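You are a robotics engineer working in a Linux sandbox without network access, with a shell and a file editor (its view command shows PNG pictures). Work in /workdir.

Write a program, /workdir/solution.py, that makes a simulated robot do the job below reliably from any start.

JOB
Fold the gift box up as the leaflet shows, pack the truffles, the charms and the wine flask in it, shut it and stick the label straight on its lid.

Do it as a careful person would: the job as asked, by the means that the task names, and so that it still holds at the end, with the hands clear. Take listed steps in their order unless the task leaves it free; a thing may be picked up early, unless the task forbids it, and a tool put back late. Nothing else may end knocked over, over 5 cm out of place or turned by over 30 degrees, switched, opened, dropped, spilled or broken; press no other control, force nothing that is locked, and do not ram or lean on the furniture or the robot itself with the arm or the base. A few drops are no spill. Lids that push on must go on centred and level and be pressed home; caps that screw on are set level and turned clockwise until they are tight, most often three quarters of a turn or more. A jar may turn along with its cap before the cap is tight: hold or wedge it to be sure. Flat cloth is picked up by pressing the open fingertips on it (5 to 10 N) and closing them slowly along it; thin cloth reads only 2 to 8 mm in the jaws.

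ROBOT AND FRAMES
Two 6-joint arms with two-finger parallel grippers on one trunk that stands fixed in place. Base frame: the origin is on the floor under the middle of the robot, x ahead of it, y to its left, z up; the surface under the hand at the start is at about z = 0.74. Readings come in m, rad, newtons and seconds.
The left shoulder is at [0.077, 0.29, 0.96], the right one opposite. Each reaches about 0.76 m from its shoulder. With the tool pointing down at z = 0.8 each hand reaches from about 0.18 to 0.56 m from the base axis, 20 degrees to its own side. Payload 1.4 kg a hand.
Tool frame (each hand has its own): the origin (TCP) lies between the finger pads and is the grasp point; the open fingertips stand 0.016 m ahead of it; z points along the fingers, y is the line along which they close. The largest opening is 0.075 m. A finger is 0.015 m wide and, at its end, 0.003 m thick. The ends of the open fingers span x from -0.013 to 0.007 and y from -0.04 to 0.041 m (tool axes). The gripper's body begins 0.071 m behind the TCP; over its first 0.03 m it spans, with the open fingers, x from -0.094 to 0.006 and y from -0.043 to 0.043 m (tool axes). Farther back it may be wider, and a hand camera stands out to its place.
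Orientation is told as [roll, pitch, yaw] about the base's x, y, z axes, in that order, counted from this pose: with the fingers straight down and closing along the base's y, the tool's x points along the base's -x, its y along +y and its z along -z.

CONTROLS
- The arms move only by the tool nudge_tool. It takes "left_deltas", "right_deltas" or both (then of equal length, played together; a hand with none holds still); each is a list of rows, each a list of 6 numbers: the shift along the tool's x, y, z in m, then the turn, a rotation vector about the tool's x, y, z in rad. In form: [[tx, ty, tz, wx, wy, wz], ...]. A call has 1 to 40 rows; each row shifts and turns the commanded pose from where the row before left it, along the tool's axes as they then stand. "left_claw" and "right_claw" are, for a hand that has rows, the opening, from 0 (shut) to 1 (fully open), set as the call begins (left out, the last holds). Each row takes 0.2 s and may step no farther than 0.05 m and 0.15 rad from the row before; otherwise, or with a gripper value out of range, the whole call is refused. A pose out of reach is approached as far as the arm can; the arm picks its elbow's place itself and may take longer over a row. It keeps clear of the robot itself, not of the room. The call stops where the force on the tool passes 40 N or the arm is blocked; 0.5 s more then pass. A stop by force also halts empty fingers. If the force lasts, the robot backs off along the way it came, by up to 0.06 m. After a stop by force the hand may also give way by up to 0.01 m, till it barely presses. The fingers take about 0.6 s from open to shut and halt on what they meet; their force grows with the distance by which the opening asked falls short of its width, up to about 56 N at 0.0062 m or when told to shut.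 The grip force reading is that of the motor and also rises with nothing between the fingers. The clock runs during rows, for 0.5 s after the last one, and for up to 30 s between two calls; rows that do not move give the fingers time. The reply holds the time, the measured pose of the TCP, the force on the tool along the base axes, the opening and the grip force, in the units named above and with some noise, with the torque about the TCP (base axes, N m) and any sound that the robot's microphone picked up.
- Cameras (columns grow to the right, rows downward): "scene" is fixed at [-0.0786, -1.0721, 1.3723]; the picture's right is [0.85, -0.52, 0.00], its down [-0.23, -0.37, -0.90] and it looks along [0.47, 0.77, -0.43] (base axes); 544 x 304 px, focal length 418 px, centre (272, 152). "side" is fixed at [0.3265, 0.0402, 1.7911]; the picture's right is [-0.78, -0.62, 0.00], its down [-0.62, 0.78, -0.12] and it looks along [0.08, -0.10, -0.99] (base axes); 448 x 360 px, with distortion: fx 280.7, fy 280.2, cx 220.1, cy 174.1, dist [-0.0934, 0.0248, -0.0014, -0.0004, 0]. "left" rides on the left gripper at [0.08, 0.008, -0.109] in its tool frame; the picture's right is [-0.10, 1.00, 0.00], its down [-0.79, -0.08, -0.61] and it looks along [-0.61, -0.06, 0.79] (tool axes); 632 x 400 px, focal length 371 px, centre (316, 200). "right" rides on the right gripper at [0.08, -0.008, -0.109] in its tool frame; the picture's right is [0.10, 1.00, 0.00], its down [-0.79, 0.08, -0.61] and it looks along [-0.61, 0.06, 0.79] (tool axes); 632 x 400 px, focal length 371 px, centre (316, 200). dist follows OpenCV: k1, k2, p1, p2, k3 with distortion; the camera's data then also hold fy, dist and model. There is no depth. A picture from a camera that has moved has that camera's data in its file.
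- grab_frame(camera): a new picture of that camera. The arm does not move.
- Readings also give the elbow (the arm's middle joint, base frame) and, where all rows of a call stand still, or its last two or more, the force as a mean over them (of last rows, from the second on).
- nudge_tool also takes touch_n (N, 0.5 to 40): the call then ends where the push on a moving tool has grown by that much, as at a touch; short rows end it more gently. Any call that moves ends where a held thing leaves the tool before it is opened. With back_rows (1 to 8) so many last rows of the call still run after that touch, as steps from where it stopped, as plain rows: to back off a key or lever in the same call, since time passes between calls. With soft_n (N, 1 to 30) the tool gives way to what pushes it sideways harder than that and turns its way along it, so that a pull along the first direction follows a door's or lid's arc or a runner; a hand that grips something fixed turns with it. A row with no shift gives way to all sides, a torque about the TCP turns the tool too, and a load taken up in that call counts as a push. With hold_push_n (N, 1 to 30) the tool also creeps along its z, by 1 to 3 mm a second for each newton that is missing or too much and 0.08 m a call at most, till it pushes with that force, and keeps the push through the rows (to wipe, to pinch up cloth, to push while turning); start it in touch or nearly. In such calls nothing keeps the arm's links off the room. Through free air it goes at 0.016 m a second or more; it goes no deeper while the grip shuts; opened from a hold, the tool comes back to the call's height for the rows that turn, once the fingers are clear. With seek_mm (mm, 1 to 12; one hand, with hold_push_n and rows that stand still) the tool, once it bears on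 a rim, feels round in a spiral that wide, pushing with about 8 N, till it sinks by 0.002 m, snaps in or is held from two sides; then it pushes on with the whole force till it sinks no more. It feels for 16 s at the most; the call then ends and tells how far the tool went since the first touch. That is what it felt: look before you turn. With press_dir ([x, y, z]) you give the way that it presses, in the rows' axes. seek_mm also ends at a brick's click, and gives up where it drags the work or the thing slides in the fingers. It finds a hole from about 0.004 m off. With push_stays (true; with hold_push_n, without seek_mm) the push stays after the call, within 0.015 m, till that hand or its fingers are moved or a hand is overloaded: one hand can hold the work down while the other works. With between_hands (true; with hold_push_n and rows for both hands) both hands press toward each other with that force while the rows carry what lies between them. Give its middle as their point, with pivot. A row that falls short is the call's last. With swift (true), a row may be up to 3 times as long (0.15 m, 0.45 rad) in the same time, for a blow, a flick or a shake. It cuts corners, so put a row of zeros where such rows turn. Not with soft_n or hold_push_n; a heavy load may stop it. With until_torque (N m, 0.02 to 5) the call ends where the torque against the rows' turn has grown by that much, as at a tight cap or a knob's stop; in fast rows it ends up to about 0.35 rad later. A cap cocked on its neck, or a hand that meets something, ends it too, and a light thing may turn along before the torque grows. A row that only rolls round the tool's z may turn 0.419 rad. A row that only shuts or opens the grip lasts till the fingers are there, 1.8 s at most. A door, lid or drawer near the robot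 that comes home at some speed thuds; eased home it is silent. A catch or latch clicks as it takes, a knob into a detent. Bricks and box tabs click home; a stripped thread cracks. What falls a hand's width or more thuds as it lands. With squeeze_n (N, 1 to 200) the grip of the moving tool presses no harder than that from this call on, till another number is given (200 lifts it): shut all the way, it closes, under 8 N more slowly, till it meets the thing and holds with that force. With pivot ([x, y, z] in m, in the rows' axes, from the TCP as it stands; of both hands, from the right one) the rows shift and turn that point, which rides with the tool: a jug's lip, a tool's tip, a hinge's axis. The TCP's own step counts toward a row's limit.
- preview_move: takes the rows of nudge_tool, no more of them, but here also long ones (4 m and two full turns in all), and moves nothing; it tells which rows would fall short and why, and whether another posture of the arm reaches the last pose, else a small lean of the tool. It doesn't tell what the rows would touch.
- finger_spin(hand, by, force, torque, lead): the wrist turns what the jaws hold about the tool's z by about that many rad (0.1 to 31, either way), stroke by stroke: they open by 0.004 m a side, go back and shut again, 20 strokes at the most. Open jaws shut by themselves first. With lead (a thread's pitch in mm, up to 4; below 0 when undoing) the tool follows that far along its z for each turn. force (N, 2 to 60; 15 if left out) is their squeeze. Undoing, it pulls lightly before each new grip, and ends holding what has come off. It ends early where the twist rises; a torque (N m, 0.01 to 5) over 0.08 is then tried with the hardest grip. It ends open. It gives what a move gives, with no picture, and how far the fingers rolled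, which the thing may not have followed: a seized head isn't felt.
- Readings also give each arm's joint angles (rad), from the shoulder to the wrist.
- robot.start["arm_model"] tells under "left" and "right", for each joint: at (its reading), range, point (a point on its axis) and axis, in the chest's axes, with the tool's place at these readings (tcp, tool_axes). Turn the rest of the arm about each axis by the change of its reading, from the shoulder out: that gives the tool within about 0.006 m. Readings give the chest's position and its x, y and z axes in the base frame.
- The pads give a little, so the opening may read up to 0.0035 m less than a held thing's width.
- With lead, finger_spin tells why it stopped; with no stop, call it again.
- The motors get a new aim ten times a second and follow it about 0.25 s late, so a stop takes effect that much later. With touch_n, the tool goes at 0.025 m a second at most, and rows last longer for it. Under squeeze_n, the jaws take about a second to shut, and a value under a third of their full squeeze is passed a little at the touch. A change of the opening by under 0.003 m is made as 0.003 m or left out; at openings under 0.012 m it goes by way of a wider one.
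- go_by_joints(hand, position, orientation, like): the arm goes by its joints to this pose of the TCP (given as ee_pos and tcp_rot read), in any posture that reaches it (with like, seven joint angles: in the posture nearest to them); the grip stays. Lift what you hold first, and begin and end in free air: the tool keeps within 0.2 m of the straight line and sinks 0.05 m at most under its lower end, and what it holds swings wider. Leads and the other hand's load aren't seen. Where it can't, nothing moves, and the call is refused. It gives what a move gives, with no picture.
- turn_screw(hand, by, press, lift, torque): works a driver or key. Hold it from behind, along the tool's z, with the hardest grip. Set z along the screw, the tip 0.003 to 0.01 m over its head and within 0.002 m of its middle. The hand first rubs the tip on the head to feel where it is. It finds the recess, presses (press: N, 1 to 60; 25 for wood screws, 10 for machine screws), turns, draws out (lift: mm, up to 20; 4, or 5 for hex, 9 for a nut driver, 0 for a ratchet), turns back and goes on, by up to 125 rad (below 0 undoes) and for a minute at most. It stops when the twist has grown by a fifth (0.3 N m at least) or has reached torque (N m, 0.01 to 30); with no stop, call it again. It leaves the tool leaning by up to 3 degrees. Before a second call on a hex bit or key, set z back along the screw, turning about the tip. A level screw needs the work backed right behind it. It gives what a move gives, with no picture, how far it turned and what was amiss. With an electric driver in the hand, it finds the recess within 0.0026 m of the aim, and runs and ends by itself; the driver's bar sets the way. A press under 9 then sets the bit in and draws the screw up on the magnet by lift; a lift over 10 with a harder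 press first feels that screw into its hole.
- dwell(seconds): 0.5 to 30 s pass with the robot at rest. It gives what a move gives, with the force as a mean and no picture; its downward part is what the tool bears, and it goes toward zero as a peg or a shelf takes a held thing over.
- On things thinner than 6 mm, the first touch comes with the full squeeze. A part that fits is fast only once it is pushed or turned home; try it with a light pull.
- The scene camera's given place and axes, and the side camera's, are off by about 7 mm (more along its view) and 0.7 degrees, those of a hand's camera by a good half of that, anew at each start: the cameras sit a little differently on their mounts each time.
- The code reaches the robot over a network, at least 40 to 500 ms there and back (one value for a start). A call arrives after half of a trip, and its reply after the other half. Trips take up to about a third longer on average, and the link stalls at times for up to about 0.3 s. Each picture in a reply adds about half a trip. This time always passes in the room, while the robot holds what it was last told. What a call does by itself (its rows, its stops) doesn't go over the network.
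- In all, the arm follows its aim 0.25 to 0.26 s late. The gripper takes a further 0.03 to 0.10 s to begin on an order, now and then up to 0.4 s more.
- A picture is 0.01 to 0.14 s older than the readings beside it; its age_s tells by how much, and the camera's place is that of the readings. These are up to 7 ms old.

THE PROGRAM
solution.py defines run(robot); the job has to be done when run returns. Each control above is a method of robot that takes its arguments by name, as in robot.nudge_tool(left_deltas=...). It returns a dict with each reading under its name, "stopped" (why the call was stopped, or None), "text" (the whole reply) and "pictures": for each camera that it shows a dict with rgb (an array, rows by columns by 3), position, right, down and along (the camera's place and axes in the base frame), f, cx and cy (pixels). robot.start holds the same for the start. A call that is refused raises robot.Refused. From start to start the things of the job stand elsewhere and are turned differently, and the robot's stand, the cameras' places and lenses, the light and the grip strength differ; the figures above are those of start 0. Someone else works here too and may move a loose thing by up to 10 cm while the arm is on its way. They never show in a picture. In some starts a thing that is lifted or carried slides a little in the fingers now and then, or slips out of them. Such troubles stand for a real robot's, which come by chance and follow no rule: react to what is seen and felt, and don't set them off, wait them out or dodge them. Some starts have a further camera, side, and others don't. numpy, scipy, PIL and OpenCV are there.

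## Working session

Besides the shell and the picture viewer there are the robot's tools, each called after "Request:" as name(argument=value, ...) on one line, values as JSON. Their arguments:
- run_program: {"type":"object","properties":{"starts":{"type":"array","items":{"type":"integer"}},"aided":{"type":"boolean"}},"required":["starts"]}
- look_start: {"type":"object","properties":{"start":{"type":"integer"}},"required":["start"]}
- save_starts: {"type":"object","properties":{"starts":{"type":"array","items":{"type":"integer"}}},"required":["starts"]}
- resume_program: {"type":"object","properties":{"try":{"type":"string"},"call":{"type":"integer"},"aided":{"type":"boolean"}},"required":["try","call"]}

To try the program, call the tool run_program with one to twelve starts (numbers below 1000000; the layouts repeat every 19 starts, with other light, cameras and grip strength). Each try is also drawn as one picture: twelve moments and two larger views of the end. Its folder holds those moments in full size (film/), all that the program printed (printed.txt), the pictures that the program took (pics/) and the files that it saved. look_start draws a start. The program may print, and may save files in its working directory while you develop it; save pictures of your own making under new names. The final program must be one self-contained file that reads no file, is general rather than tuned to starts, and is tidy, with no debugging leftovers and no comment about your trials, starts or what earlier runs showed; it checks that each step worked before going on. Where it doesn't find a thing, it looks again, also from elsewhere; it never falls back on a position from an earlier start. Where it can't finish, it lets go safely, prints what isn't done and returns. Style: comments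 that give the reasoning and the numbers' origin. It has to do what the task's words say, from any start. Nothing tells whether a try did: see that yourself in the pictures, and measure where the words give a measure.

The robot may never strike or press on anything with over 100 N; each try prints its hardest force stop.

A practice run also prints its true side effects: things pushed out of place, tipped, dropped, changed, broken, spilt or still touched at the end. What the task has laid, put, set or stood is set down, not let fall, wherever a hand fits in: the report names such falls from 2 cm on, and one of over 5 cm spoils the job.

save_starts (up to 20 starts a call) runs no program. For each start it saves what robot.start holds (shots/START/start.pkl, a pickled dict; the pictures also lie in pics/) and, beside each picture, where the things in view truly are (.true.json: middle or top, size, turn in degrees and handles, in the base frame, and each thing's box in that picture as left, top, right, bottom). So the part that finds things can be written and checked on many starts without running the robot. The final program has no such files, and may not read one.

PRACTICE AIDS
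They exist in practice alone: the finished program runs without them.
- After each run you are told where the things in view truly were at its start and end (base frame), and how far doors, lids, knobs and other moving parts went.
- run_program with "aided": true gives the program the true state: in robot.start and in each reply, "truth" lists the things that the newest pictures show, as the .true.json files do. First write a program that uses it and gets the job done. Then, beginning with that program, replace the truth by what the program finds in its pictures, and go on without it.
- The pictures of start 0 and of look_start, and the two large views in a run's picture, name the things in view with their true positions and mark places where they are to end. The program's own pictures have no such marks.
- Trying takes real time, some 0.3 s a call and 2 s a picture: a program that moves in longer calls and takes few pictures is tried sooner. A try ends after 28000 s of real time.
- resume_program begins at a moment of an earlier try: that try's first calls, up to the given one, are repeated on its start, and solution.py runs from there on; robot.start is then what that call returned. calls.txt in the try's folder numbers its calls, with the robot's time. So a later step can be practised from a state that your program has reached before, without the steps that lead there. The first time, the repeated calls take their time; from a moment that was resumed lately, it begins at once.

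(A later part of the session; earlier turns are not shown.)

```bash
cd /workdir; cat src/a_geom.py src/b_arm.py
```

```text
import contextlib
import copy
import functools
import itertools
import re

import cv2
import numpy as np
from scipy.ndimage import map_coordinates, percentile_filter
from scipy.optimize import least_squares, minimize
from scipy.spatial.transform import Rotation

# Lengths are in mm and angles in degrees, unless a name says otherwise.
# The "box frame" has its origin under the middle of the box's floor, X toward
# the lid (away from the robot), Y to the left and Z up from the table.
LEFT, RIGHT = 1, -1
NAME = {LEFT: "left", RIGHT: "right"}
TABLE_Z = 740.0
FINGERS_DOWN = np.diag([-1.0, 1.0, -1.0])
TIP = np.array([0.0, 0.0, 16.0])        # end of the shut fingers, tool frame
OPENING = 75.0


# ---------------------------------------------------------------- rigid motions

def expm(rotvec):
    return cv2.Rodrigues(np.asarray(rotvec, float))[0]


def logm(R):
    return Rotation.from_matrix(R).as_rotvec()


def pose(R=None, p=(0, 0, 0)):
    T = np.eye(4)
    if R is not None:
        T[:3, :3] = R
    T[:3, 3] = p
    return T


def inv(T):
    return pose(T[:3, :3].T, -T[:3, :3].T @ T[:3, 3])


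def apply(T, points):
    return np.asarray(points, float) @ T[:3, :3].T + T[:3, 3]


def turn_z(angle):
    return expm([0, 0, np.radians(angle)])


def planar(x, y, yaw, z=TABLE_Z):
    return pose(turn_z(yaw), (x, y, z))


def yaw_of(T):
    return np.degrees(np.arctan2(T[1, 0], T[0, 0]))


def about(point, rotvec_deg):
    """A turn about an axis through `point`."""
    R = expm(np.radians(rotvec_deg))
    return pose(R, point - R @ np.asarray(point, float))


def corners(xs, ys, zs):
    return np.array(list(itertools.product(xs, ys, zs)), float)


def clearance(points, block):
    """How far the nearest point keeps outside an upright block, given by its corners."""
    beyond = np.maximum(block.min(0) - points, points - block.max(0))
    return (np.linalg.norm(np.maximum(beyond, 0), axis=1) + np.minimum(beyond.max(1), 0)).min()


def cosd(a):
    return np.cos(np.radians(a))


def sind(a):
    return np.sin(np.radians(a))


def attitude(yaw, lean_x=0.0, lean_y=0.0):
    """Fingers down and turned by yaw; then the wrist leans toward +X and +Y."""
    return expm(np.radians([-lean_y, lean_x, 0])) @ turn_z(yaw) @ FINGERS_DOWN


class Chain:
    """One arm's kinematics, from the model that the robot gives at the start."""
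    JOINTS = [0, 1, 3, 4, 5, 6]         # the third of the seven readings is a dummy

    def __init__(self, model, chest):
        self.at = np.array(model["at"])[self.JOINTS]
        self.range = np.array(model["range"])[self.JOINTS]
        self.points = apply(chest, 1e3 * np.array(model["point"])[self.JOINTS])
        axes = np.array(model["axis"])[self.JOINTS] @ chest[:3, :3].T
        self.axes = axes / np.linalg.norm(axes, axis=1)[:, None]
        R = Rotation.from_matrix(np.array(model["tool_axes"]).T).as_matrix()
        self.tool = chest @ pose(R, 1e3 * np.array(model["tcp"]))

    def forward(self, q):
        """The tool's pose, the Jacobian and a point on each joint's axis."""
        T, axes, points = np.eye(4), [], []
        for axis, point, angle in zip(self.axes, self.points, q - self.at):
            axes.append(T[:3, :3] @ axis)
            points.append(apply(T, point))
            R = expm(axis * angle)
            T = T @ pose(R, point - R @ point)
        T, axes, points = T @ self.tool, np.array(axes), np.array(points)
        return T, np.vstack([np.cross(axes, T[:3, 3] - points).T, axes.T]), points

    def inverse(self, goal, q, bias=0.0):
        """Joint angles for a pose, searched from q, and what is left over in mm.

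        They stay in range with `bias` added, too. Where the ranges don't allow both, the
        place goes before the attitude.
        """
        scale, (low, high) = np.array([1, 1, 1, 70, 70, 70.0]), self.range.T
        low, high = np.maximum(low, low - bias), np.minimum(high, high - bias)
        trial, least, damping = np.clip(q, low, high), np.inf, 10.0
        for _ in range(40):
            T, slopes, _ = self.forward(trial)
            error = scale * np.r_[goal[:3, 3] - T[:3, 3], logm(goal[:3, :3] @ T[:3, :3].T)]
            if error @ error < least:
                q, J, e, least = trial, slopes * scale[:, None], error, error @ error
                damping = max(damping / 5, 10)
            else:
                damping *= 20
            # A joint that is driven against its stop is left out of the step.
            free = np.ones(6, bool)
            for _ in range(2):
                step = np.linalg.solve((J * free).T @ (J * free) + damping * np.eye(6), (J * free).T @ e)
                free &= ~np.where(step > 0, q >= high, q <= low)
            if np.abs(step).max() < 5e-5:
                break
            trial = np.clip(q + step * min(1, 0.4 / np.abs(step).max()), low, high)
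        return q, np.linalg.norm(e * (1, 1, 1, 4, 4, 4))


# ---------------------------------------------------------------- the box blank

def _both(half):
    return half + [(x, -y) for x, y in half[::-1]]


def _make_panels():
    """name: (parent, point on the crease, axis that folds it up, flat outline)."""
    panels = {
        "floor": (None, None, None, _both([(-56.5, 93.4), (56.5, 93.4)])),
        "front": ("floor", (-56.5, 0), (0, 1), _both([(-127.5, 90), (-56.5, 90)])),
        "back": ("floor", (56.5, 0), (0, -1), _both([(56.5, 90), (127.5, 90)])),
        "lid": ("back", (127.5, 0), (0, -1), _both([(127.5, 82), (237, 82)])),
        "tuck": ("lid", (237, 0), (0, -1),
                 _both([(237, 77), (278, 77), (289, 74), (297, 66), (300, 55)])),
    }
    ear = [(60, 90), (60, 140.8), (110, 140.8), (123.3, 117), (125.5, 90)]
    wing = [(129, 82), (131, 92), (135.5, 103), (142.7, 113.5), (152, 124), (163, 134),
            (175.5, 143), (208, 143), (230, 82)]
    for s in (LEFT, RIGHT):
        for name, parent, y, outline in (
                ("front ear", "front", 90, [(-x, y) for x, y in ear]),
                ("back ear", "back", 90, ear),
                ("wing", "lid", 82, wing),
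                ("outer", "floor", 93.4, [(-58.4, 93.4), (-58.4, 164.4), (58.4, 164.4), (58.4, 93.4)]),
                ("top", ("outer", s), 164.4, [(-54.6, 164.4), (-54.6, 171.2), (54.6, 171.2), (54.6, 164.4)]),
                ("inner", ("top", s), 171.2,
                 [(-54.6, 171.2), (-51, 239.5), (51, 239.5), (54.6, 171.2)])):
            panels[name, s] = (parent, (0, s * y), (s, 0), [(u, s * v) for u, v in outline])
    return panels


PANELS = _make_panels()
CARD = (-0.2, 2.8)                      # heights of the flat card's two red faces


def panel_poses(angles, panels=PANELS):
    """For each panel, the motion from its flat place to its folded one."""
    poses = {}
    for name, (parent, point, axis, _) in panels.items():
        if parent is None:
            poses[name] = np.eye(4)
            continue
        turn = angles.get(name, 0.0) * np.array([*axis, 0.0])
        poses[name] = poses[parent] @ about((*point, 1.0), turn)
    return poses


def lowest(R, width=0.0):
    """The corner of the fingertips (11 mm wide, 3 mm thick) that touches down first."""
    tips = corners((-6, 5.5), (-width / 2 - 2.5, width / 2 + 2.5), [16])
    heights = tips @ R[2]
    return tips[heights < heights.min() + 0.3].mean(0)


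# ---------------------------------------------------------------- moving the arms

# The motors' gains in N mm/rad, from the lag of the readings under load. The joints are a
# quarter softer than that, for the links' own flex.
GAINS = 1e3 * np.array([300, 330, 400, 17, 14, 10.0])
STIFFNESS = 0.75 * GAINS
FLEX = 0.13         # mm a newton by which the links bend, unknown to the motors

# The robot keeps its hands off the shelf that the arms stand on, and off their feet.
SHELF = corners((-160, 160), (-420, 420), (812, 847))
BODY = [SHELF] + [corners((40, 112), (250 * s, 330 * s), (847, 1000)) for s in NAME]


def hand_hulls(width):
    """Convex pieces that cover a gripper, in its tool frame; the fingers come first."""
    # Sections of a finger: z, x of its sloping side, thickness.
    sections = ((16, -6, 3), (0, -19, 6), (-21, -37, 17), (-41, -63, 25), (-55, -92, 26))
    fingers = [np.array([(x, g * (width / 2 + y), z) for z, slope, thick in sections[k:k + 2]
                         for x, y in ((slope, 0), (slope, 0.7 * thick), (6, 0), (6, thick))], float)
               for g in (-1, 1) for k in range(len(sections) - 1)]
    return fingers + [corners((-95, 5), (-55, 55), (-57, -101)),        # racks and body
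                      corners((-76, -12), (-32, 32), (-100, -230)),     # wrist motors
                      corners((-20, 103), (-28, 28), (-87, -132))]      # camera on its arm


@functools.cache
def hand_points(width):
    """The corners of those pieces, and the points half way between them."""
    return np.vstack([(a + b) / 2 for hull in hand_hulls(width)
                      for a, b in itertools.combinations_with_replacement(hull, 2)])


class Trouble(Exception):
    """A step did not go as it should."""


class Way:
    """A waypoint: the tool's point `point` is at p, and exerts `force` (N) there.

    `step` is the travel per row of 0.2 s on the way to it, `rest` the rows spent there.
    """

    def __init__(self, R, p, point=TIP, force=(0, 0, 0), step=40.0, rest=0):
        self.R, self.p = R, np.array(p, float)
        self.point, self.force = np.array(point, float), np.array(force, float)
        self.step, self.rest = step, rest

    def pose(self):
        return pose(self.R, self.p - self.R @ self.point)

    def within(self, frame):
        R = frame[:3, :3]
        return Way(R @ self.R, apply(frame, self.p), self.point, R @ self.force,
                   self.step, self.rest)

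    def but(self, by=(0, 0, 0), back=0.0, **changes):
        """The same waypoint, shifted, or drawn back along the fingers."""
        way = Way(self.R, self.p + by - back * self.R[:, 2], self.point, self.force, self.step)
        for name, value in changes.items():
            setattr(way, name, np.array(value, float) if name == "force" else value)
        return way

    def rows_from(self, last):
        travel = np.linalg.norm(self.p - apply(last.pose(), self.point))
        turn = np.linalg.norm(logm(last.R.T @ self.R))
        load = np.linalg.norm(self.force - last.force)
        return max(1, int(np.ceil(max(travel / self.step, turn / 0.125, load / 8) - 1e-6)))

    def blend(self, last, t):
        start = apply(last.pose(), self.point)
        return Way(last.R @ expm(t * logm(last.R.T @ self.R)), start + t * (self.p - start),
                   self.point, last.force + t * (self.force - last.force))


class Arm:
    """One arm: what it was told, what it reads and where it truly is."""

    def __init__(self, side, reply):
        self.side, self.name = side, NAME[side]
        chest = pose(np.array(reply["chest axes"]).T, 1e3 * np.array(reply["chest position"]))
        self.chain = Chain(reply["arm_model"][self.name], chest)
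        self.set_errors(np.zeros(6), np.zeros(3))
        self.shift = np.zeros(3)        # what is left over near the present work
        self.mount = None               # the hand camera's pose in the tool frame
        self.update(reply)
        self.rebase(self.read)

    def update(self, reply):
        R = Rotation.from_euler("xyz", reply[self.name + "_tcp_rot"]).as_matrix()
        self.read = pose(R @ FINGERS_DOWN, 1e3 * np.array(reply[self.name + "_ee_pos"]))
        self.q = np.array(reply[self.name + "_joint angles"])[Chain.JOINTS]
        self.width = 1e3 * reply[self.name + "_width"]
        self.felt = np.array(reply[self.name + "_force"])
        self.moment = 1e3 * np.array(reply[self.name + "_moment"])

    def rebase(self, told):
        """Plans on from where the tool is; the robot counts its next rows from `told`."""
        self.told, self.q_told = told, self.q + self.offsets
        T = self.true()
        self.way = Way(T[:3, :3], apply(T, TIP))

    def set_errors(self, offsets, at_start):
        """Takes the true joint angles less the readings, and the tool's error in its first posture.

        What the offsets don't explain of that is put down to where the whole arm stands.
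        """
        self.offsets = np.radians(offsets)
        self.stand = at_start - (self.chain.forward(self.chain.at + self.offsets)[0] - self.chain.tool)[:3, 3]

    def calibrated(self, q, read):
        """The tool's pose at these readings."""
        T = pose(None, self.stand) @ self.chain.forward(q + self.offsets)[0]
        return T @ inv(self.chain.forward(q)[0]) @ read

    def true(self):
        return pose(None, self.shift) @ self.calibrated(self.q, self.read)

    def motors_aim(self):
        """Where the robot aims the tool, to judge by the motors' torque."""
        if np.linalg.norm(self.felt) < 3:       # that much is friction
            return self.read
        T, jacobian, _ = self.chain.forward(self.q)
        q = self.q - jacobian.T @ np.r_[self.felt, self.moment] / GAINS
        return self.chain.forward(q)[0] @ inv(T) @ self.read

    def correct(self, by):
        """The tool has been found to lie `by` from where it was thought to be."""
        self.shift = self.shift + by
        self.way = self.way.but(by)

    def astray(self, limit=8):
        return np.linalg.norm(apply(self.true(), self.way.point) - self.way.p) > limit

    def aimed(self, way, q):
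        """The readings to ask for: the soft joints must be aimed past a point to push on it."""
        wrench = np.r_[way.force, np.cross(way.R @ way.point, way.force)]
        return q + self.chain.forward(q)[1].T @ wrench / STIFFNESS - self.offsets

    def command(self, way):
        bias = self.aimed(way, self.q_told) - self.q_told
        self.q_told, _ = self.chain.inverse(pose(None, -self.stand - self.shift) @ way.pose(), self.q_told, bias)
        return self.chain.forward(self.aimed(way, self.q_told))[0]

    def shortfall(self, ways, frame, margin=4.0, width=OPENING):
        """By about how many mm the waypoints are out of reach, or too near the robot's body.

        `margin` is the degrees that each joint is to have to spare.
        """
        q, (low, high), worst = self.chain.at, self.chain.range.T, 0.0
        for way in ways:
            way = way.within(frame)
            q, miss = self.chain.inverse(pose(None, -self.stand) @ way.pose(), q)
            both = np.array([q, self.aimed(way, q)])
            spare = np.degrees(np.minimum(both - low, high - both).min())
            hand = apply(self.chain.forward(both[1])[0], hand_points(width))
            near = min(clearance(hand, block) for block in BODY)
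            worst = max(worst, miss - 0.5 + 3 * max(margin - spare, 0), 8 - near)
        return worst

    def reaches(self, ways, frame, margin=4.0):
        return self.shortfall(ways, frame, margin) <= 0


class Rig:
    """Plays lists of waypoints on one arm or both."""

    def __init__(self, robot):
        self.robot = robot
        self.arm = {s: Arm(s, robot.start) for s in NAME}
        self.clicks = 0

    def call(self, tool, **arguments):
        reply = getattr(self.robot, tool)(**arguments)
        for arm in self.arm.values():
            arm.update(reply)
        for line in reply["text"].splitlines():
            self.clicks += line.count("click") if line.startswith("heard") else 0
        return reply

    def play(self, paths, opening=None, **options):
        """Moves through paths = {side: [Way, ...]}, given in the base frame.

        Two paths run in step, waypoint by waypoint. `opening` = {side: mm} is set first.
        Gives why the move ended early, or None.
        """
        poses = {s: [] for s in paths}
        for k in range(max(map(len, paths.values()))):
            ways = {s: path[min(k, len(path) - 1)] for s, path in paths.items()}
            n = max(way.rows_from(self.arm[s].way) for s, way in ways.items())
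            rest = max(path[k].rest for path in paths.values() if k < len(path))
            for s, way in ways.items():
                arm = self.arm[s]
                poses[s] += [arm.command(way.blend(arm.way, (i + 1) / n)) for i in range(n)]
                poses[s] += [poses[s][-1]] * rest
                arm.way = way
        for s, width in (opening or {}).items():
            options[NAME[s] + "_claw"] = float(np.clip(width / OPENING, 0, 1))
        return self._send(poses, options)

    def _send(self, poses, options):
        """Sends the poses in calls of at most 40 rows, and takes up a call that has ended early."""
        restarts, why, fell_short = 0, None, {}
        while any(poses.values()) and restarts < 10:
            poses = self._split({s: [self.arm[s].told] + p for s, p in poses.items()})
            rows = {s: self._rows([self.arm[s].told] + p[:40]) for s, p in poses.items()}
            reply = self.call("nudge_tool", **{NAME[s] + "_deltas": rows[s] for s in rows}, **options)
            why, text = reply["stopped"], reply["text"]
            fell_short = dict(re.findall(r"(left|right) hand out of reach[^:]*: row (\d+)", text))
            sent = min([40, *map(int, fell_short.values())])
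            for s, p in poses.items():
                arm = self.arm[s]
                arm.told = arm.read if why else arm.motors_aim() if arm.name in fell_short else p[:sent][-1]
            if why:
                sent, restarts = self._rows_done(text, rows), restarts + 3
                if sent is None:
                    break
            elif fell_short:
                restarts += 1
                if sent < len(p):       # the arm may get past that row farther on
                    sent = min(sent + restarts, len(p) - 1)
            poses = {s: p[sent:] for s, p in poses.items()}
        if not (why or any(self.arm[s].astray() for s in poses if NAME[s] in fell_short)):
            return None
        for s in poses:
            self.arm[s].rebase(self.arm[s].told)
        return why or "a pose is out of reach"

    def _rows_done(self, text, rows):
        """How many rows ran before a stop, if it was a harmless one.

        Card that gives in the jaws is reported as lost, and the jolt of shutting jaws as a push
        on a hand that stands still. The steps check their own grips.
        """
        stop = re.search(r"stopped in row (\d+) \((left|right)", text)
        if not stop:
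            return None
        s = LEFT if stop[2] == "left" else RIGHT
        if s not in rows:       # the stop has taken the push off the holding hand
            aim, self.arm[s].told = self.arm[s].told, self.arm[s].read
            self._send({s: [aim]}, {})
        elif "held thing left" not in text and np.abs(rows[s])[:, :3].sum() > 0.002:
            return None
        return int(stop[1]) - 1

    @staticmethod
    def _split(poses):
        """The poses after the first, with more put in where a step is too long for a row."""
        out = {s: [] for s in poses}
        for k in range(1, len(next(iter(poses.values())))):
            steps = {s: inv(p[k - 1]) @ p[k] for s, p in poses.items()}
            n = max(1 + int(max(np.linalg.norm(d[:3, 3]) / 49,
                                np.linalg.norm(logm(d[:3, :3])) / 0.148))
                    for d in steps.values())
            for s, d in steps.items():
                out[s] += [poses[s][k - 1] @ pose(expm(logm(d[:3, :3]) * t), d[:3, 3] * t)
                           for t in np.arange(1, n + 1) / n]
        return out

    @staticmethod
    def _rows(poses):
        steps = [inv(a) @ b for a, b in zip(poses, poses[1:])]
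        return [[*map(float, d[:3, 3] / 1e3), *map(float, logm(d[:3, :3]))] for d in steps]
```

```bash
cd /workdir; cat src/c_vision.py
```

```text
# ---------------------------------------------------------------- seeing

# Each colour test is about 1 higher on its thing than on what lies around it. They use
# ratios, of the channels or of neighbouring pixels, so shade and exposure matter little.

def red_card(r, g, b):
    """The card gives 0.24 here, wood 0.03; the last term leaves out the mauve walls."""
    red = (r + b - 2 * g - 2 * np.maximum(b - g - 0.15 * (r - g), 0)) / (r + g + b + 30)
    return np.clip(red / 0.24, 0, 1)


def grey(r, g, b):
    """The feeder and the tray give about 0, wood -0.12, but only -0.03 where it glares.

    So each pixel is set against the wood round it: the browner quarter of a field 240 px wide.
    """
    blue = (b - r) / (r + g + b + 30)
    coarse = cv2.resize(np.where(red_card(r, g, b) > 0.5, 0, blue), None, fx=1 / 16, fy=1 / 16,
                        interpolation=cv2.INTER_AREA)
    wood = cv2.resize(cv2.blur(percentile_filter(coarse, 25, 15), (5, 5)), blue.shape[::-1])
    return np.clip((blue - np.minimum(wood, -0.02)) / np.maximum(-wood, 0.05), 0, 1.25)


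def teal(r, g, b):
    """The charms' lid is greener by 0.12 or more than the grey things in the picture."""
    green = (g - r) / (r + g + 20)
    return np.clip((green - np.percentile(green[::4, ::4], 85)) / 0.12, 0, 1)


def gilt(r, g, b):
    """Thin lines that are brighter and yellower than their ground; the charms' teal lid has one too."""
    lines = cv2.morphologyEx(np.log(r + 20) - 0.5 * np.log(b + 20), cv2.MORPH_TOPHAT, np.ones((7, 7), np.uint8))
    on_teal = cv2.morphologyEx(teal(r, g, b), cv2.MORPH_CLOSE, np.ones((9, 9), np.uint8)) > 0.4
    return np.clip(cv2.dilate(lines * ~on_teal, np.ones((3, 3), np.uint8)) / 0.25, 0, 1)


def dark(r, g, b):
    """The truffles' lid is half as bright as the tray at most. So are shadows, but they bear no gilt."""
    value = np.maximum(np.maximum(r, g), b) + 20
    depth = np.clip(1.5 * np.log(np.percentile(value, 97) / value), 0, 1)
    lettered = np.clip(5 * cv2.blur(np.maximum(gilt(r, g, b) - 0.3, 0), (15, 15)), 0, 1)
    return depth * (0.3 + 0.7 * lettered) * (1 - teal(r, g, b))


def amber(r, g, b):
    """The wine gives 0.2 or more, wood 0.1; the last term leaves out the card."""
    return np.clip((r - b) / (r + g + b + 30), 0.06, 0.2) / 0.14 - 2 * np.maximum(red_card(r, g, b) - 0.5, 0)


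def paper(r, g, b):
    """The flask's label is three or four times as bright in blue as the wine round it."""
    return 0.8 * np.log(b + 20)


def white(r, g, b):
    """Steep, since in sunlight the feeder's top is nearly as bright as the label."""
    return 2.5 * np.log(np.minimum(np.minimum(r, g), b) + 20)


def robot_hulls(arm):
    """Convex pieces that cover an arm and its hand, in the base frame."""
    hand = [apply(arm.true(), hull) for hull in hand_hulls(arm.width)]
    joints = arm.chain.forward(arm.q + arm.offsets)[2] + arm.stand
    joints = [joints[0] * (1, 1, 0) + (0, 0, 870), *joints[1:5], hand[-2].mean(0)]
    cube = corners(*[(-42, 42)] * 3)
    return hand + [np.vstack([a + cube, b + cube]) for a, b in zip(joints, joints[1:])]


def camera_pose(picture):
    R = np.array([picture["right"], picture["down"], picture["along"]]).T
    return pose(Rotation.from_matrix(R).as_matrix(), 1e3 * np.array(picture["position"]))


class View:
    """A picture and its camera's pose T, which may be off by `doubt` (mm, degrees).

    `pivot` is the point about which the two doubts are independent.
    """

    def __init__(self, picture, T, pivot, doubt):
        rgb = np.asarray(picture["rgb"])
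        self.f = np.array([picture["f"], picture.get("fy", picture["f"])], float)
        self.centre = np.array([picture["cx"], picture["cy"]]) - 0.5
        if picture.get("dist") is not None:
            K = np.array([[self.f[0], 0, self.centre[0]], [0, self.f[1], self.centre[1]], [0, 0, 1]])
            rgb = cv2.undistort(rgb, K, np.array(picture["dist"], float))
        self.rgb = cv2.GaussianBlur(rgb.astype(np.float32), (0, 0), 0.7)
        self.T, self.pivot, self.doubt = T, np.array(pivot, float), doubt
        self.hidden = np.zeros(rgb.shape[:2], np.uint8)
        self._tested = {}

    def test(self, colour):
        """The picture under a colour test, NaN where something stands in the way."""
        if colour not in self._tested:
            values = colour(*np.moveaxis(self.rgb, 2, 0))
            self._tested[colour] = np.where(self.hidden > 0, np.nan, values)
        return self._tested[colour]

    def pixels(self, local):
        return local[..., :2] / np.maximum(local[..., 2:], 1e-3) * self.f + self.centre

    def project(self, points):
        return self.pixels(apply(inv(self.T), points))

    def paint(self, mask, points):
        """Fills in the convex hull of the points, cut off just before the lens."""
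        local = apply(inv(self.T), points)
        seen, behind = local[local[:, 2] >= 15], local[local[:, 2] < 15]
        if len(seen):
            a, b = seen[:, None], behind[None]
            cuts = a + (b - a) * (a[..., 2:] - 15) / (a[..., 2:] - b[..., 2:])
            uv = self.pixels(np.vstack([seen, cuts.reshape(-1, 3)]))
            cv2.fillConvexPoly(mask, cv2.convexHull(np.round(8 * uv).astype(np.int32)), 1, shift=3)

    def hide(self, hulls, margin):
        mask = np.zeros_like(self.hidden)
        for hull in hulls:
            self.paint(mask, hull)
        self.hidden |= cv2.dilate(mask, np.ones((2 * margin + 1,) * 2, np.uint8))
        self._tested = {}


def sample(image, uv, order=1, outside=np.nan):
    return map_coordinates(image, [uv[..., 1], uv[..., 0]], order=order, cval=outside)


class Thing:
    """Something to find by its silhouette: convex panels, a colour test and a pose.

    Each panel is a slab between the two `heights`. Unless it is `solid`, only its faces
    have the colour.
    """

    def __init__(self, panels, colour, heights, solid=True):
        self.panels, self.colour, self.heights, self.solid = panels, colour, heights, solid
        self.frame, self.angles = planar(0, 0, 0), {}
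        self.marks = [self]             # what it is known by, seen from near
        self.outline, self.rim, self.inside = {}, {}, {}
        for name, (_, _, _, outline) in panels.items():
            points = self.outline[name] = np.c_[outline, np.zeros(len(outline))]
            rim = []
            for a, b in zip(points, np.roll(points, -1, 0)):
                length = np.linalg.norm(b - a)
                along = (b - a) / length
                out = np.cross(along, (0, 0, 1))
                out *= np.sign(out @ (a - points.mean(0)))
                rim += [(a + u * along, along, out) for u in np.arange(2.5, length - 1, 4)]
            self.rim[name] = np.array(rim)
            low, high = points.min(0), points.max(0)
            counts = np.maximum(np.round(np.sqrt((high - low) / 3)), 1)
            grid = corners(*[l + (h - l) * (np.arange(n) + 0.5) / n
                             for l, h, n in zip(low, high, counts)])
            p, _, out = self.rim[name].transpose(1, 0, 2)
            self.inside[name] = grid[(((grid[:, None] - p) * out).sum(2) < 0).all(1)]

    def __copy__(self):
        twin = object.__new__(Thing)
        twin.__dict__.update(self.__dict__, angles=dict(self.angles))
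        return twin

    @classmethod
    def block(cls, size, colour, heights):
        x, y = size[0] / 2, size[1] / 2
        return cls({"body": (None, None, None, _both([(-x, y), (x, y)]))}, colour, heights)

    def hulls(self):
        return [apply(self.frame @ T, np.vstack([self.outline[name] + (0, 0, z) for z in self.heights]))
                for name, T in panel_poses(self.angles, self.panels).items()]

    def cover(self, view):
        mask = np.zeros_like(view.hidden)
        for hull in self.hulls():
            under, over = np.split(hull, 2)
            facing = (view.T[:3, 3] - under[0]) @ (over[0] - under[0]) > 0
            view.paint(mask, hull if self.solid else over if facing else under)
        return mask

    def hangs_on(self, name, crease):
        while name is not None and name != crease:
            name = self.panels[name][0]
        return name is not None

    def silhouette(self, view):
        """Points on it: their panels, places, pixels and outward normals in the picture."""
        names, rims = [], []
        for k, (name, T) in enumerate(panel_poses(self.angles, self.panels).items()):
            T = self.frame @ T
            rim = self.rim[name] @ T[:3, :3].T
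            rim[:, 0] += T[:3, 3]
            # Of the slab's two faces, that one bounds the picture whose edge lies farther out.
            eye = view.T[:3, 3] - rim[:, 0]
            upper = (eye @ T[:3, 2] > 0) ^ (self.solid & ((eye * rim[:, 2]).sum(1) > 0))
            rim[:, 0] += np.where(upper, *self.heights[::-1])[:, None] * T[:3, 2]
            names += [k] * len(rim)
            rims.append(rim)
        points, along, out = np.vstack(rims).transpose(1, 0, 2)
        uv = view.project(points)
        normal = (view.project(points + along) - uv)[:, ::-1] * (1, -1)
        normal /= np.linalg.norm(normal, axis=1, keepdims=True) + 1e-9
        normal *= np.sign(((view.project(points + out) - uv) * normal).sum(1))[:, None]
        # Narrow slits show the card's own colour, so an edge needs some room outside it.
        taken = self.cover(view) | view.hidden
        free = apply(inv(view.T), points)[:, 2] > 40
        for gap in (2, 4, 8):
            free &= sample(taken, uv + gap * normal, 0, 1) == 0
        return np.array(names)[free], points[free], uv[free], normal[free]

    def edges(self, view, reach):
        """For each point of the silhouette, how far out the colour ends, within `reach` px."""
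        names, points, uv, normal = self.silhouette(view)
        steps = np.arange(-reach - 2, reach + 2.1)
        profile = sample(view.test(self.colour), uv[:, None] + steps[:, None] * normal[:, None])
        drop = np.nan_to_num(profile[:, :-2] - profile[:, 2:])
        k = 1 + (drop[:, 1:-1] * (1 - 0.5 * np.abs(steps[2:-2]) / reach)).argmax(1)
        before, peak, after = (drop[np.arange(len(k)), k + i] for i in (-1, 0, 1))
        fraction = np.clip(0.5 * (before - after) / np.minimum(before - 2 * peak + after, -1e-6), -1, 1)
        found = peak > 0.15
        return names, points, normal, steps[1:-1][k] + fraction, found

    def fit(self, views, doubt, creases=None, reaches=(24, 16, 10, 6, 4, 3, 3)):
        """Moves the thing, its creases and the cameras till the silhouettes lie on the edges.

        `doubt` is that of its place and turn, `creases` = {name: doubt}. Gives `on_edge`.
        """
        creases = creases or {}
        sigma = np.array([doubt[0], doubt[0], doubt[1], *creases.values()]
                         + [d for view in views for d in view.doubt for _ in range(3)], float)
        moved = np.zeros(len(sigma))
        for reach in reaches:
            rows, errors, scales = [], [], []
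            for k, view in enumerate(views):
                names, points, normal, error, found = self.edges(view, reach)
                J, depth = self._slopes(view, names, points, normal, creases)
                row = np.zeros((len(J), len(sigma)))
                first = 3 + len(creases)
                row[:, :first], row[:, first + 6 * k:first + 6 * k + 6] = J[:, :first], J[:, first:]
                rows.append(row[found])
                errors.append(error[found])
                # Half a pixel from the picture and 0.7 mm from the outline's measures.
                scales.append(np.hypot(0.5, 0.7 * view.f[0] / depth[found]))
            J, error, scale = np.vstack(rows), np.concatenate(errors), np.concatenate(scales)
            step = np.zeros(len(sigma))
            for _ in range(4):
                # Neighbouring points err alike, so five of them count as one.
                slack = np.maximum(reach / 3, scale)
                weight = 0.2 / slack ** 2 / (1 + ((error - J @ step) / slack) ** 2)
                H = J.T @ (J * weight[:, None]) + np.diag(sigma ** -2.0)
                step = np.linalg.solve(H, J.T @ (weight * error) - moved / sigma ** 2)
            moved += step
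            self.frame = pose(None, (*step[:2], 0)) @ self.frame @ pose(turn_z(step[2]))
            for name, turn in zip(creases, step[3:]):
                self.angles[name] = self.angles.get(name, 0.0) + turn
            for view, change in zip(views, step[3 + len(creases):].reshape(-1, 6)):
                view.T = pose(None, change[:3]) @ about(view.pivot, change[3:]) @ view.T
                view.pivot = view.pivot + change[:3]
        self.covariance = np.linalg.inv(H)
        return self.on_edge(views)

    def on_edge(self, views):
        """The share of the silhouette that lies on an edge."""
        found = np.concatenate([self.edges(view, 3)[4] for view in views])
        return found.mean() if len(found) >= 12 else 0.0

    def _slopes(self, view, names, points, normal, creases):
        """Pixels by which each point moves outward per mm or degree of each unknown."""
        local = apply(inv(view.T), points)
        slope = normal * view.f / local[:, 2:]
        slope = np.c_[slope, -(slope * local[:, :2]).sum(1) / local[:, 2]] @ view.T[:3, :3].T

        def turning(centre):
            return np.radians(np.cross(points - centre, slope))

        columns = [slope[:, :2], turning(self.frame[:3, 3]) @ self.frame[:3, 2]]
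        poses = panel_poses(self.angles, self.panels)
        for crease in creases:
            parent, point, axis, _ = self.panels[crease]
            T = self.frame @ poses[parent]
            rides = np.array([self.hangs_on(name, crease) for name in self.panels])[names]
            columns.append(rides * (turning(apply(T, (*point, 1))) @ (T[:3, :2] @ axis)))
        return np.column_stack(columns + [-slope, -turning(view.pivot)]), local[:, 2]

    def search(self, views, span, turn, step=10.0, turn_step=6.0, strict=0.0):
        """Tries poses all round the present one, and keeps that which stands out best.

        Gives by how much its colour test exceeds that just outside its silhouette, less
        `strict` times the scatter out there, which tells against the corner of a larger thing.
        """
        poses = panel_poses(self.angles, self.panels)
        top = (0, 0, self.heights[1])
        inside = np.vstack([apply(poses[name], grid + top) for name, grid in self.inside.items()])
        ring = np.vstack([apply(poses[name], rim[::4, 0] + 1.2 * step * rim[::4, 2] + (0, 0, z))
                          for name, rim in self.rim.items() for z in self.heights])
        probes = []
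        for view in views:
            wide = copy.copy(view)      # takes in what may come into view at other poses
            wide.f = view.f / 2
            free = sample(self.cover(wide), wide.project(apply(self.frame, ring)), 0, 1) == 0
            probes.append((view, inside, ring[free]))
        shifts = corners(*[np.arange(-span, span + 1, step)] * 2, [0])[:, None]
        best, start = -np.inf, self.frame
        for yaw in np.arange(-turn, turn + 1, turn_step):
            frame, score = start @ pose(turn_z(yaw)), 0
            for view, *groups in probes:
                means, seen = [], 1.0
                for points in groups:
                    values = sample(view.test(self.colour), view.project(apply(frame, points) + shifts), 0)
                    count = np.isfinite(values).sum(1)
                    means.append(np.nansum(values, 1) / np.maximum(count, 1))
                    seen = np.minimum(seen, count / max(len(points), 1))
                scatter = np.sqrt(np.nansum((values - means[1][:, None]) ** 2, 1) / np.maximum(count, 1))
                score = score + (means[0] - means[1] - strict * scatter) * np.sqrt(seen) / len(views)
            if score.max() > best:
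                best, self.frame = score.max(), pose(None, shifts[score.argmax(), 0]) @ frame
        return best

    def mismatch(self, views):
        """The area, in cm2, that is coloured in the pictures or in the model but not in both."""
        total = 0.0
        for view in views:
            colour, cover = view.test(self.colour), self.cover(view) > 0
            wrong = (cover & (colour < 0.5)) | (~cover & (colour > 0.5))
            depth = np.linalg.norm(self.frame[:3, 3] - view.T[:3, 3])
            total += wrong.sum() * (depth / view.f[0] / 10) ** 2
        return total

    def cut_edge(self, view, name):
        """The length, in cm, over which a panel's brown cut edge shows as a line across the colour."""
        T = self.frame @ panel_poses(self.angles, self.panels)[name]
        points, along, _ = self.rim[name].transpose(1, 0, 2)
        points = points + (0, 0, np.mean(self.heights))
        uv = view.project(apply(T, points))
        normal = (view.project(apply(T, points + along)) - uv)[:, ::-1] * (1, -1)
        normal /= np.linalg.norm(normal, axis=1, keepdims=True) + 1e-9
        profile = sample(view.test(self.colour), uv[:, None] + np.arange(-10, 11)[:, None] * normal[:, None])
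        dip = np.nan_to_num(np.minimum(profile[:, :-12], profile[:, 12:]) - profile[:, 6:-6])
        return 0.4 * np.clip(2 * dip.max(1), 0, 1).sum()

    def measure(self, views, crease, turns):
        """Changes a crease by that of the turns which fits best; a tie goes to the least.

        Red card before red card has no silhouette, but its cut edge shows to the first view.
        """
        expected, costs = self.angles.get(crease, 0.0), []
        for turn in turns:
            self.angles[crease] = expected + turn
            lines = sum(self.cut_edge(view, crease) for view in views[:1])
            costs.append(self.mismatch(views) - lines + 0.01 * abs(turn))
        self.angles[crease] = expected + turns[np.argmin(costs)]


def finger_apex(red, guess):
    """The top of a dark fingertip in a picture's red channel, near the pixel `guess`."""
    x, y = np.round(guess).astype(int) - 30
    patch = cv2.resize(red[y:y + 60, x:x + 60], None, fx=4, fy=4, interpolation=cv2.INTER_CUBIC)
    dark, bright = np.percentile(patch[-40:], 12), np.median(patch[:40])
    mask = cv2.morphologyEx((patch < (dark + bright) / 2).astype(np.uint8), cv2.MORPH_OPEN,
                            np.ones((7, 7), np.uint8))
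    count, labels = cv2.connectedComponents(mask)
    if bright < 1.5 * dark + 10 or count < 2:
        return None
    rows, columns = np.nonzero(labels == 1 + np.bincount(labels[-8:].ravel(), minlength=count)[1:].argmax())
    top = rows.min()
    if not 20 < top < 200:
        return None
    middle = columns[(rows > top + 4) & (rows < top + 12)].mean()
    return np.array([x + (middle + 0.5) / 4, y + top / 4]) - 0.5


def camera_place(views, mount, width):
    """Where a hand camera sits in the tool frame, from the two open fingertips, or None.

    They stay put from view to view, while card, wood and shadows change behind them.
    """
    red = np.percentile([view.rgb[..., 0] for view in views], 65, axis=0).astype(np.float32)
    view, half, rays = views[0], width / 2 + 1.75, []
    for g in (-1, 1):
        apex = view.pixels(apply(inv(mount), (6, g * half, 15.3)))
        for _ in range(2):          # the second time it lies in the middle of the patch
            apex = finger_apex(red, apex)
            if apex is None:
                return None
        rays.append(mount[:3, :3] @ np.r_[(apex - view.centre) / view.f, 1])
    lengths = np.linalg.lstsq(np.c_[-rays[0], rays[1]], (0, 2 * half, 0), rcond=None)[0]
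    place = (6, 0, 15.3) - (rays[0] * lengths[0] + rays[1] * lengths[1]) / 2
    return place if np.linalg.norm(place - mount[:3, 3]) < 28 else None


def make_goods():
    """The three goods in the order of packing, as measured; each is long along its Y."""
    # The flask's wine shows at its shoulder and round a white label; its neck is gilt.
    flask = Thing({"body": (None, None, None, _both([(-23, 39), (23, 39)])),
                   "neck": (None, None, None, [(-7, 39), (7, 39), (7, 61), (-7, 61)])}, amber, (10, 21))
    flask.inside["body"] = np.vstack([corners((-16, -6, 6, 16), (-33, -29, 30, 34), [0]),
                                      corners((-20, 20), (-15, 0, 15), [0])])
    flask.inside["neck"] = corners((-3, 3), [50], [0])
    label = [(-17, -29), (17, -29), (17, 19.5), (-17, 19.5)]
    flask.marks.insert(0, Thing({"body": (None, None, None, label)}, paper, (21, 21)))
    # Shadows are as dark as the truffles' box, but a gilt line runs round its lid.
    truffles = Thing.block((50, 105), dark, (5, 22))
    line = Thing.block((45.5, 100), gilt, (22, 22))
    line.inside["body"] = line.rim["body"][:, 0] - 1.2 * line.rim["body"][:, 2]
    truffles.marks = [line]
    return {"truffles": truffles,
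            "charms": Thing.block((50, 80), teal, (5, 21)),
            "wine flask": flask}
```

```bash
cd /workdir; cat src/d_worker.py
```

```text
# ---------------------------------------------------------------- eye and hand together

BASE = np.eye(4)
SETTLE = 8          # rows at rest: after a quick move the hand arrives a second after its readings
WALL_BEYOND_TRAY = 185      # the table ends 150 mm or more left of the tray's middle, short of a wall
# Places to look from, and the hand's yaw there. FAR takes in a whole side flap, and FACING
# shows a wing of the upright lid against the table.
NEAR, FAR, FACING = (-30, 150, 145, -90), (-40, 205, 165, -90), (-35, 150, 185, 0)


class Worker(Rig):
    """Keeps track of where things are, and moves the hands in the box's frame."""

    def __init__(self, robot):
        super().__init__(robot)
        self.box = Thing(PANELS, red_card, CARD, solid=False)
        self.tray = Thing.block((270, 150), grey, (0, 12))
        self.feeder = Thing.block((120, 118), grey, (0, 75))
        self.scene = camera_pose(robot.start["pictures"]["scene"])
        self.screens = []               # hulls that hide parts of the box from the cameras
        self.room = [0.0, 1e3]          # x between which the table is free
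        self.holds = {}                 # side: (the box frame that it keeps to, its waypoint)
        self.retries = 0                # how often the present step has failed
        for arm in self.arm.values():
            arm.mount = inv(arm.read) @ camera_pose(robot.start["pictures"][arm.name])

    # ------------------------------------------------------------ moving

    def frame(self, side):
        """A hand that holds the box must not follow each new estimate, or it would drag it."""
        return self.holds[side][0] if side in self.holds else self.box.frame

    def go(self, side, ways, opening=None, frame=None, **options):
        self.both({side: ways}, None if opening is None else {side: opening}, frame, **options)

    def both(self, paths, opening=None, frame=None, **options):
        paths = {s: [way.within(self.frame(s) if frame is None else frame) for way in path]
                 for s, path in paths.items()}
        why = self.play(paths, opening, **options)
        if why:
            raise Trouble(why)

    def wait(self, seconds):
        self.call("dwell", seconds=seconds)

    def park(self, *sides):
        """Out of the other arm's way, over the tray or the feeder."""
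        self.both({s: [Way(attitude(-25 * s, 0, 10 * s), (310, 320 * s, TABLE_Z + 170))]
                   for s in sides}, frame=BASE)

    def pinches(self, side):
        """Whether there is card between the shut jaws: one layer reads 2 mm, a rolled wall 9."""
        return 1 < self.arm[side].width < 14

    def withdraw(self, side):
        """Draws a hand back along its fingers and up, from wherever it has got to."""
        arm = self.arm[side]
        arm.rebase(arm.told)
        if self.pinches(side):
            self.play({side: [arm.way.but(rest=3)]}, {side: 28})
        self.holds.pop(side, None)
        if arm.way.p[2] < TABLE_Z + 160:
            way = arm.way.but(back=70, step=15)
            self.play({side: [way, way.but((0, 30 * side, max(0, TABLE_Z + 130 - way.p[2])))]})

    def leaning(self, side, ways, frame):
        """The first of the waypoints that is in reach, with the wrist leant toward the shoulder if need be."""
        for lean, way in itertools.product((0, 5, 10, 15, 20, 27, 35), ways):
            toward = apply(inv(frame), self.arm[side].chain.points[0]) - way.p
            axis = np.cross((0, 0, 1), toward) / np.linalg.norm(toward[:2])
            leant = way.but(R=expm(np.radians(lean) * axis) @ way.R)
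            if self.arm[side].reaches([leant], frame):
                return leant
        raise Trouble("a place is out of the %s arm's reach" % NAME[side])

    def touch(self, side, R, xy, height=0.0, point=TIP, force=10.0):
        """Presses on something of known height, and corrects the arm's height by it."""
        arm = self.arm[side]
        for _ in range(5):
            self.go(side, [Way(R, (*xy, height + 4), point, step=12),
                           Way(R, (*xy, height), point, (0, 0, -force), step=4, rest=2)])
            T = arm.true()
            low = apply(T, lowest(T[:3, :3], arm.width))[2] - TABLE_Z
            push = max(arm.felt[2], 0)
            arm.shift[2] += height - low - FLEX * push + (push < 4)
            if push >= 4:
                return
        raise Trouble("the fingers don't find the table")

    # ------------------------------------------------------------ looking

    def view(self, side, picture=None, doubt=None, screened=True):
        """A picture from a hand's camera, or with side None from the scene camera."""
        name = NAME.get(side, "scene")
        picture = picture or self.robot.grab_frame(camera=name)["pictures"][name]
        if side is None:
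            view = View(picture, self.scene, self.box.frame[:3, 3], doubt or (1.5, 0.2))
            view.hide([SHELF], 3)
        else:
            arm = self.arm[side]
            T = pose(None, -arm.shift) @ arm.true()
            view = View(picture, T @ arm.mount, apply(T, TIP), doubt or (4.0, 0.7))
            view.hide([apply(T, hull) for hull in hand_hulls(arm.width)[:-2]], 6)
        others = [hull for s in NAME if s != side for hull in robot_hulls(self.arm[s])]
        view.hide(others + self.screens * screened, 2 if side is None else 8)
        return view

    def settle(self, side, way, frame, opening=None):
        """Goes to a waypoint in free air, and comes to rest there for a picture."""
        self.go(side, [way.but(rest=SETTLE)], opening, frame)
        arm = self.arm[side]
        if np.linalg.norm(arm.read[:3, 3] - arm.told[:3, 3]) > 4:       # it has lost count
            arm.rebase(arm.read)

    def aim(self, side, R, target, distance, opening=OPENING):
        """Puts a point of the base frame into the upper half of a hand's picture, above the fingers."""
        point = apply(self.arm[side].mount, (0, -0.24 * distance, distance))
        ways = [Way(turn_z(turn) @ R, target, point) for turn in (0, 20, -20)]
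        T = self.leaning(side, ways, BASE).pose()
        self.settle(side, Way(T[:3, :3], apply(T, TIP)), BASE, opening)

    def glance(self, side, screened=True):
        """A view that is trusted, so that what it shows is placed relative to the hand."""
        view = self.view(side, doubt=(2.0, 0.2), screened=screened)
        view.T, view.pivot = pose(None, self.arm[side].shift) @ view.T, view.pivot + self.arm[side].shift
        return view

    def adopt(self, side, view):
        """Takes over what a fit has found of the error in a hand's place."""
        arm = self.arm[side]
        arm.correct(view.pivot - apply(arm.true(), TIP))

    def look(self, side, creases=None, spot=NEAR):
        """Finds the box anew with a hand's camera, from that hand's side, and the scene camera.

        `creases` = {name: how far its angle may be off}. Gives the two views.
        """
        for k in range(3):
            X, Y, Z, first = spot
            lean = max(0, 14 - (Y - 150) / 4)       # near the box the other arm needs room
            ways = [Way(attitude(yaw * side, 0, lean * side), (X + ahead, side * (Y + 15 * k), Z + 30 * k))
                    for yaw in np.linspace(first, -45, 4)[:3] for ahead in (0, 25, 50, 80)]
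            self.settle(side, self.leaning(side, ways, self.box.frame), self.box.frame, OPENING)
            views, before = [self.view(side), self.view(None)], copy.copy(self.box)
            if self.match(views, creases or {}, k):
                self.adopt(side, views[0])
                return views
            self.box = before
        raise Trouble("the box isn't seen")

    def has_moved(self, views):
        """Whether the views show the box elsewhere than it stood."""
        seen, reaches = copy.copy(self.box), (8, 6, 4, 3, 3)
        if seen.fit(views, (8, 3), reaches=reaches) < 0.6:      # it is far off, or the light is dim
            seen.search(views, 120, 18)
            seen.fit(views, (15, 4), reaches=reaches)
        return np.linalg.norm((seen.frame - self.box.frame)[:3, 3]) > 12

    def match(self, views, creases, lost):
        """Fits the box to the views: first coarsely by area, then finely by its edges."""
        if lost:
            self.box.search(views, 40 if self.holds else 120, 18)
        for crease, doubt in creases.items():
            if doubt >= 8:
                self.box.measure(views, crease, np.arange(-4 * doubt, 4 * doubt + 1, 4))
        # The scene camera's view may be dim and half hidden; a very good fit in the hand's will do.
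        return self.box.fit(views, (8, 3), creases) > 0.7 or self.box.on_edge(views[:1]) > 0.83

    # ------------------------------------------------------------ finding the way about

    def calibrate(self):
        """Finds the blank, and from several views of it the errors of joints and cameras."""
        pictures = self.robot.start["pictures"]
        self.box.frame = planar(370, -40, 0)    # the middle of what both hands can reach
        views = [self.view(s, pictures[NAME[s]], (12, 4)) for s in NAME]
        self.box.search(views + [self.view(None, pictures["scene"])], 190, 54, 12)
        self.park(LEFT, RIGHT)
        for k in range(3):
            scene = self.view(None, doubt=(10, 0.8))
            self.box.search([scene], 110, 30)
            self.box.fit([scene], (30, 10), reaches=(8, 6, 4, 3, 3))
            guess, sights = self.box.frame, []
            placed = [self.sight_blank(s, guess, sights) for s in NAME]
            enough = all(sum(sight[0] == s for sight in sights) >= 3 for s in NAME)
            # Failing the fingertips, a camera's given place has to do.
            if enough and (all(placed) or k == 2) and self.solve_errors(guess, sights) < 4:
                break
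        else:
            raise Trouble("the views of the blank don't agree")
        scene = self.view(None, doubt=(12, 0.8))
        self.box.fit([scene], (0.5, 0.2), reaches=(10, 8, 6, 4, 3, 3))
        self.scene = scene.T

    def sight_blank(self, s, guess, sights):
        """Adds views from one hand: its readings and its camera's pose over the blank.

        Gives whether they also showed where the camera sits on the hand.
        """
        arm, views = self.arm[s], []
        target = (np.clip(guess[0, 3], 330, 400), guess[1, 3] + 40 * s, TABLE_Z)
        for yaw, lean_x, lean_y, distance in ((-45, -15, 0, 320), (0, 0, 25, 300), (-45, 0, 40, 300),
                                              (-90, 0, 25, 270), (-90, -5, 0, 250)):
            self.aim(s, attitude(s * yaw, lean_x, s * lean_y), target, distance)
            view, blank = self.view(s, doubt=(30, 10)), copy.copy(self.box)
            views.append(view)
            for span in (70, 40, 40):
                blank.search([view], span, 12)
                if blank.fit([view], (0.01, 0.01), reaches=(45, 35, 25, 16, 10, 6, 4, 3, 3)) > 0.8:
                    # Beside the picture's own doubt, sag and play give 1.5 mm and 0.4 degrees.
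                    doubt = blank.covariance[3:, 3:] + np.diag([1.5] * 3 + [0.4] * 3) ** 2
                    sights.append((s, arm.q, arm.read, inv(blank.frame) @ view.T,
                                   np.linalg.inv(np.linalg.cholesky(doubt))))
                    self.solve_errors(guess, sights)
                    break
        place = camera_place(views, arm.mount, arm.width)
        if place is not None:
            arm.mount[:3, 3] = place
        self.park(s)
        return place is not None

    def solve_errors(self, guess, sights):
        """Sets the arms' errors and the blank's pose that explain the views best.

        Gives the worst miss, in standard deviations.
        """

        def misses(x):
            self.box.frame = pose(None, (*x[:2], 0)) @ guess @ pose(turn_z(x[2]))
            for arm, errors in zip(self.arm.values(), x[3:].reshape(2, 9)):
                arm.set_errors(errors[:6], errors[6:])
            rows = []
            for s, q, read, camera, weight in sights:
                T, seen = self.arm[s].calibrated(q, read), self.box.frame @ camera @ inv(self.arm[s].mount)
                turn = np.degrees(logm(T[:3, :3] @ seen[:3, :3].T))
                rows.append(weight @ np.r_[apply(T, TIP) - apply(seen, TIP), turn])
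            return np.concatenate(rows)

        # The scene camera places the blank within 15 mm. The three joints of a wrist are off by
        # some degrees and the others hardly, yet at the start the tool is within a few mm.
        prior = np.array([15, 15, 1] + [0.5, 0.6, 0.5, 3, 2.5, 5, 3, 5, 2] * 2)
        x = least_squares(lambda x: np.r_[misses(x), x / prior], np.zeros(len(prior))).x
        worst = np.abs(misses(x)).max()
        for arm in self.arm.values():
            arm.rebase(arm.told)
        return worst

    def find_beside(self, s, thing, R):
        """Finds the tray or the feeder, which stand some 100 mm off the blank's sides."""
        for x, beside in ((420, 350), (380, 430), (460, 280)):
            thing.frame = planar(x, self.box.frame[1, 3] + beside * s, 0)
            for span in (140, 40):
                self.aim(s, R, apply(thing.frame, (0, 0, thing.heights[1])), 380)
                thing.frame = planar(*thing.frame[:2, 3], 0)
                views = [self.view(s), self.view(None)]
                thing.search(views, span, 42)
                seen = copy.copy(thing)
                if seen.fit(views[:1], (15, 8)) > 0.6:
                    thing.frame = seen.frame
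                    return self.park(s)
        raise Trouble("the tray or the label feeder isn't found")

    def survey(self):
        """Finds what the folding has to keep clear of."""
        self.find_beside(LEFT, self.tray, attitude(-90, 0, -15))       # leaning away from the wall
        self.find_beside(RIGHT, self.feeder, attitude(0))
        self.screens = self.feeder.hulls()
        # The table reaches at least as near as the things on it. The leaflet stands at its back.
        x = np.vstack(self.box.hulls())[:, 0]
        self.room = [min(x.min(), np.vstack(self.tray.hulls() + self.screens)[:, 0].min()),
                     max(x.max() + 20, 665)]

    # ------------------------------------------------------------ choosing where to work

    def rehearse(self, work):
        """Plays `work` on a stand-in that only takes notes, in the box's frame.

        Gives each hand's waypoints, and points that the hands will sweep.
        """
        ways, widths, swept = {s: [] for s in NAME}, {s: 40 for s in NAME}, []

        def note(paths, opening=None, frame=None, **_):
            stand_in.clicks += 1
            widths.update(opening or {})
            for s, path in paths.items() if frame is None else ():
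                swept.extend(apply(way.pose(), hand_points(widths[s])) for way in path)
                for way in path:
                    if not ways[s] or way.but(step=25).rows_from(ways[s][-1]) > 1:
                        ways[s].append(way)

        stand_in = copy.copy(self)
        stand_in.box, stand_in.holds, stand_in.both = copy.copy(self.box), dict(self.holds), note
        stand_in.wait = stand_in.touch = stand_in.look = lambda *_, **__: []
        stand_in.pinches = lambda _: True
        work(stand_in)
        return ways, np.vstack(swept)

    def find_place(self, preferred, work):
        """The box frame nearest to `preferred` = (x, y, yaw) in which `work` can be done."""
        ways, swept = self.rehearse(work)
        outermost = swept[cv2.convexHull(swept[:, :2].astype(np.float32), returnPoints=False)[:, 0]]
        swept = np.unique(4 * np.round(swept[swept[:, 2] < 90] / 4), axis=0)
        card = np.vstack([apply(T, self.box.rim[name][:, 0])
                          for name, T in panel_poses(self.box.angles).items()])
        # The goods stand 25 mm high on the tray, and the label overhangs the feeder by 23.
        blocks = [(self.tray.frame, corners((-135, 135), (-75, 75), (-99, 12))),
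                  (self.tray.frame, corners((-112, 112), (-55, 55), (-99, 25))),
                  (self.feeder.frame, corners((-83, 60), (-60, 60), (-99, 76)))]

        def cost(place):
            frame = planar(*place)
            short = [self.arm[s].shortfall(ways[s], frame, 6, 40) for s in NAME]
            short += [8 - clearance(apply(inv(T) @ frame, np.vstack([swept, card])), block)
                      for T, block in blocks]
            short += [min(self.room[0], 270) - apply(frame, self.box.outline["floor"])[:, 0].min(),
                      apply(frame, card)[:, 0].max() - self.room[1],
                      apply(frame, outermost)[:, 1].max() - self.tray.frame[1, 3] - WALL_BEYOND_TRAY]
            return 10 * np.maximum(short, 0).sum() + np.linalg.norm((place - preferred) * (1, 0.4, 2.5))

        start = np.array([preferred[0] + 15, self.box.frame[1, 3], preferred[2]])
        simplex = start + np.vstack([(0, 0, 0), np.diag([25, 40, 8])])
        return planar(*minimize(cost, start, method="Nelder-Mead", options={
            "initial_simplex": simplex, "xatol": 2, "fatol": 4, "maxfev": 90}).x)
```

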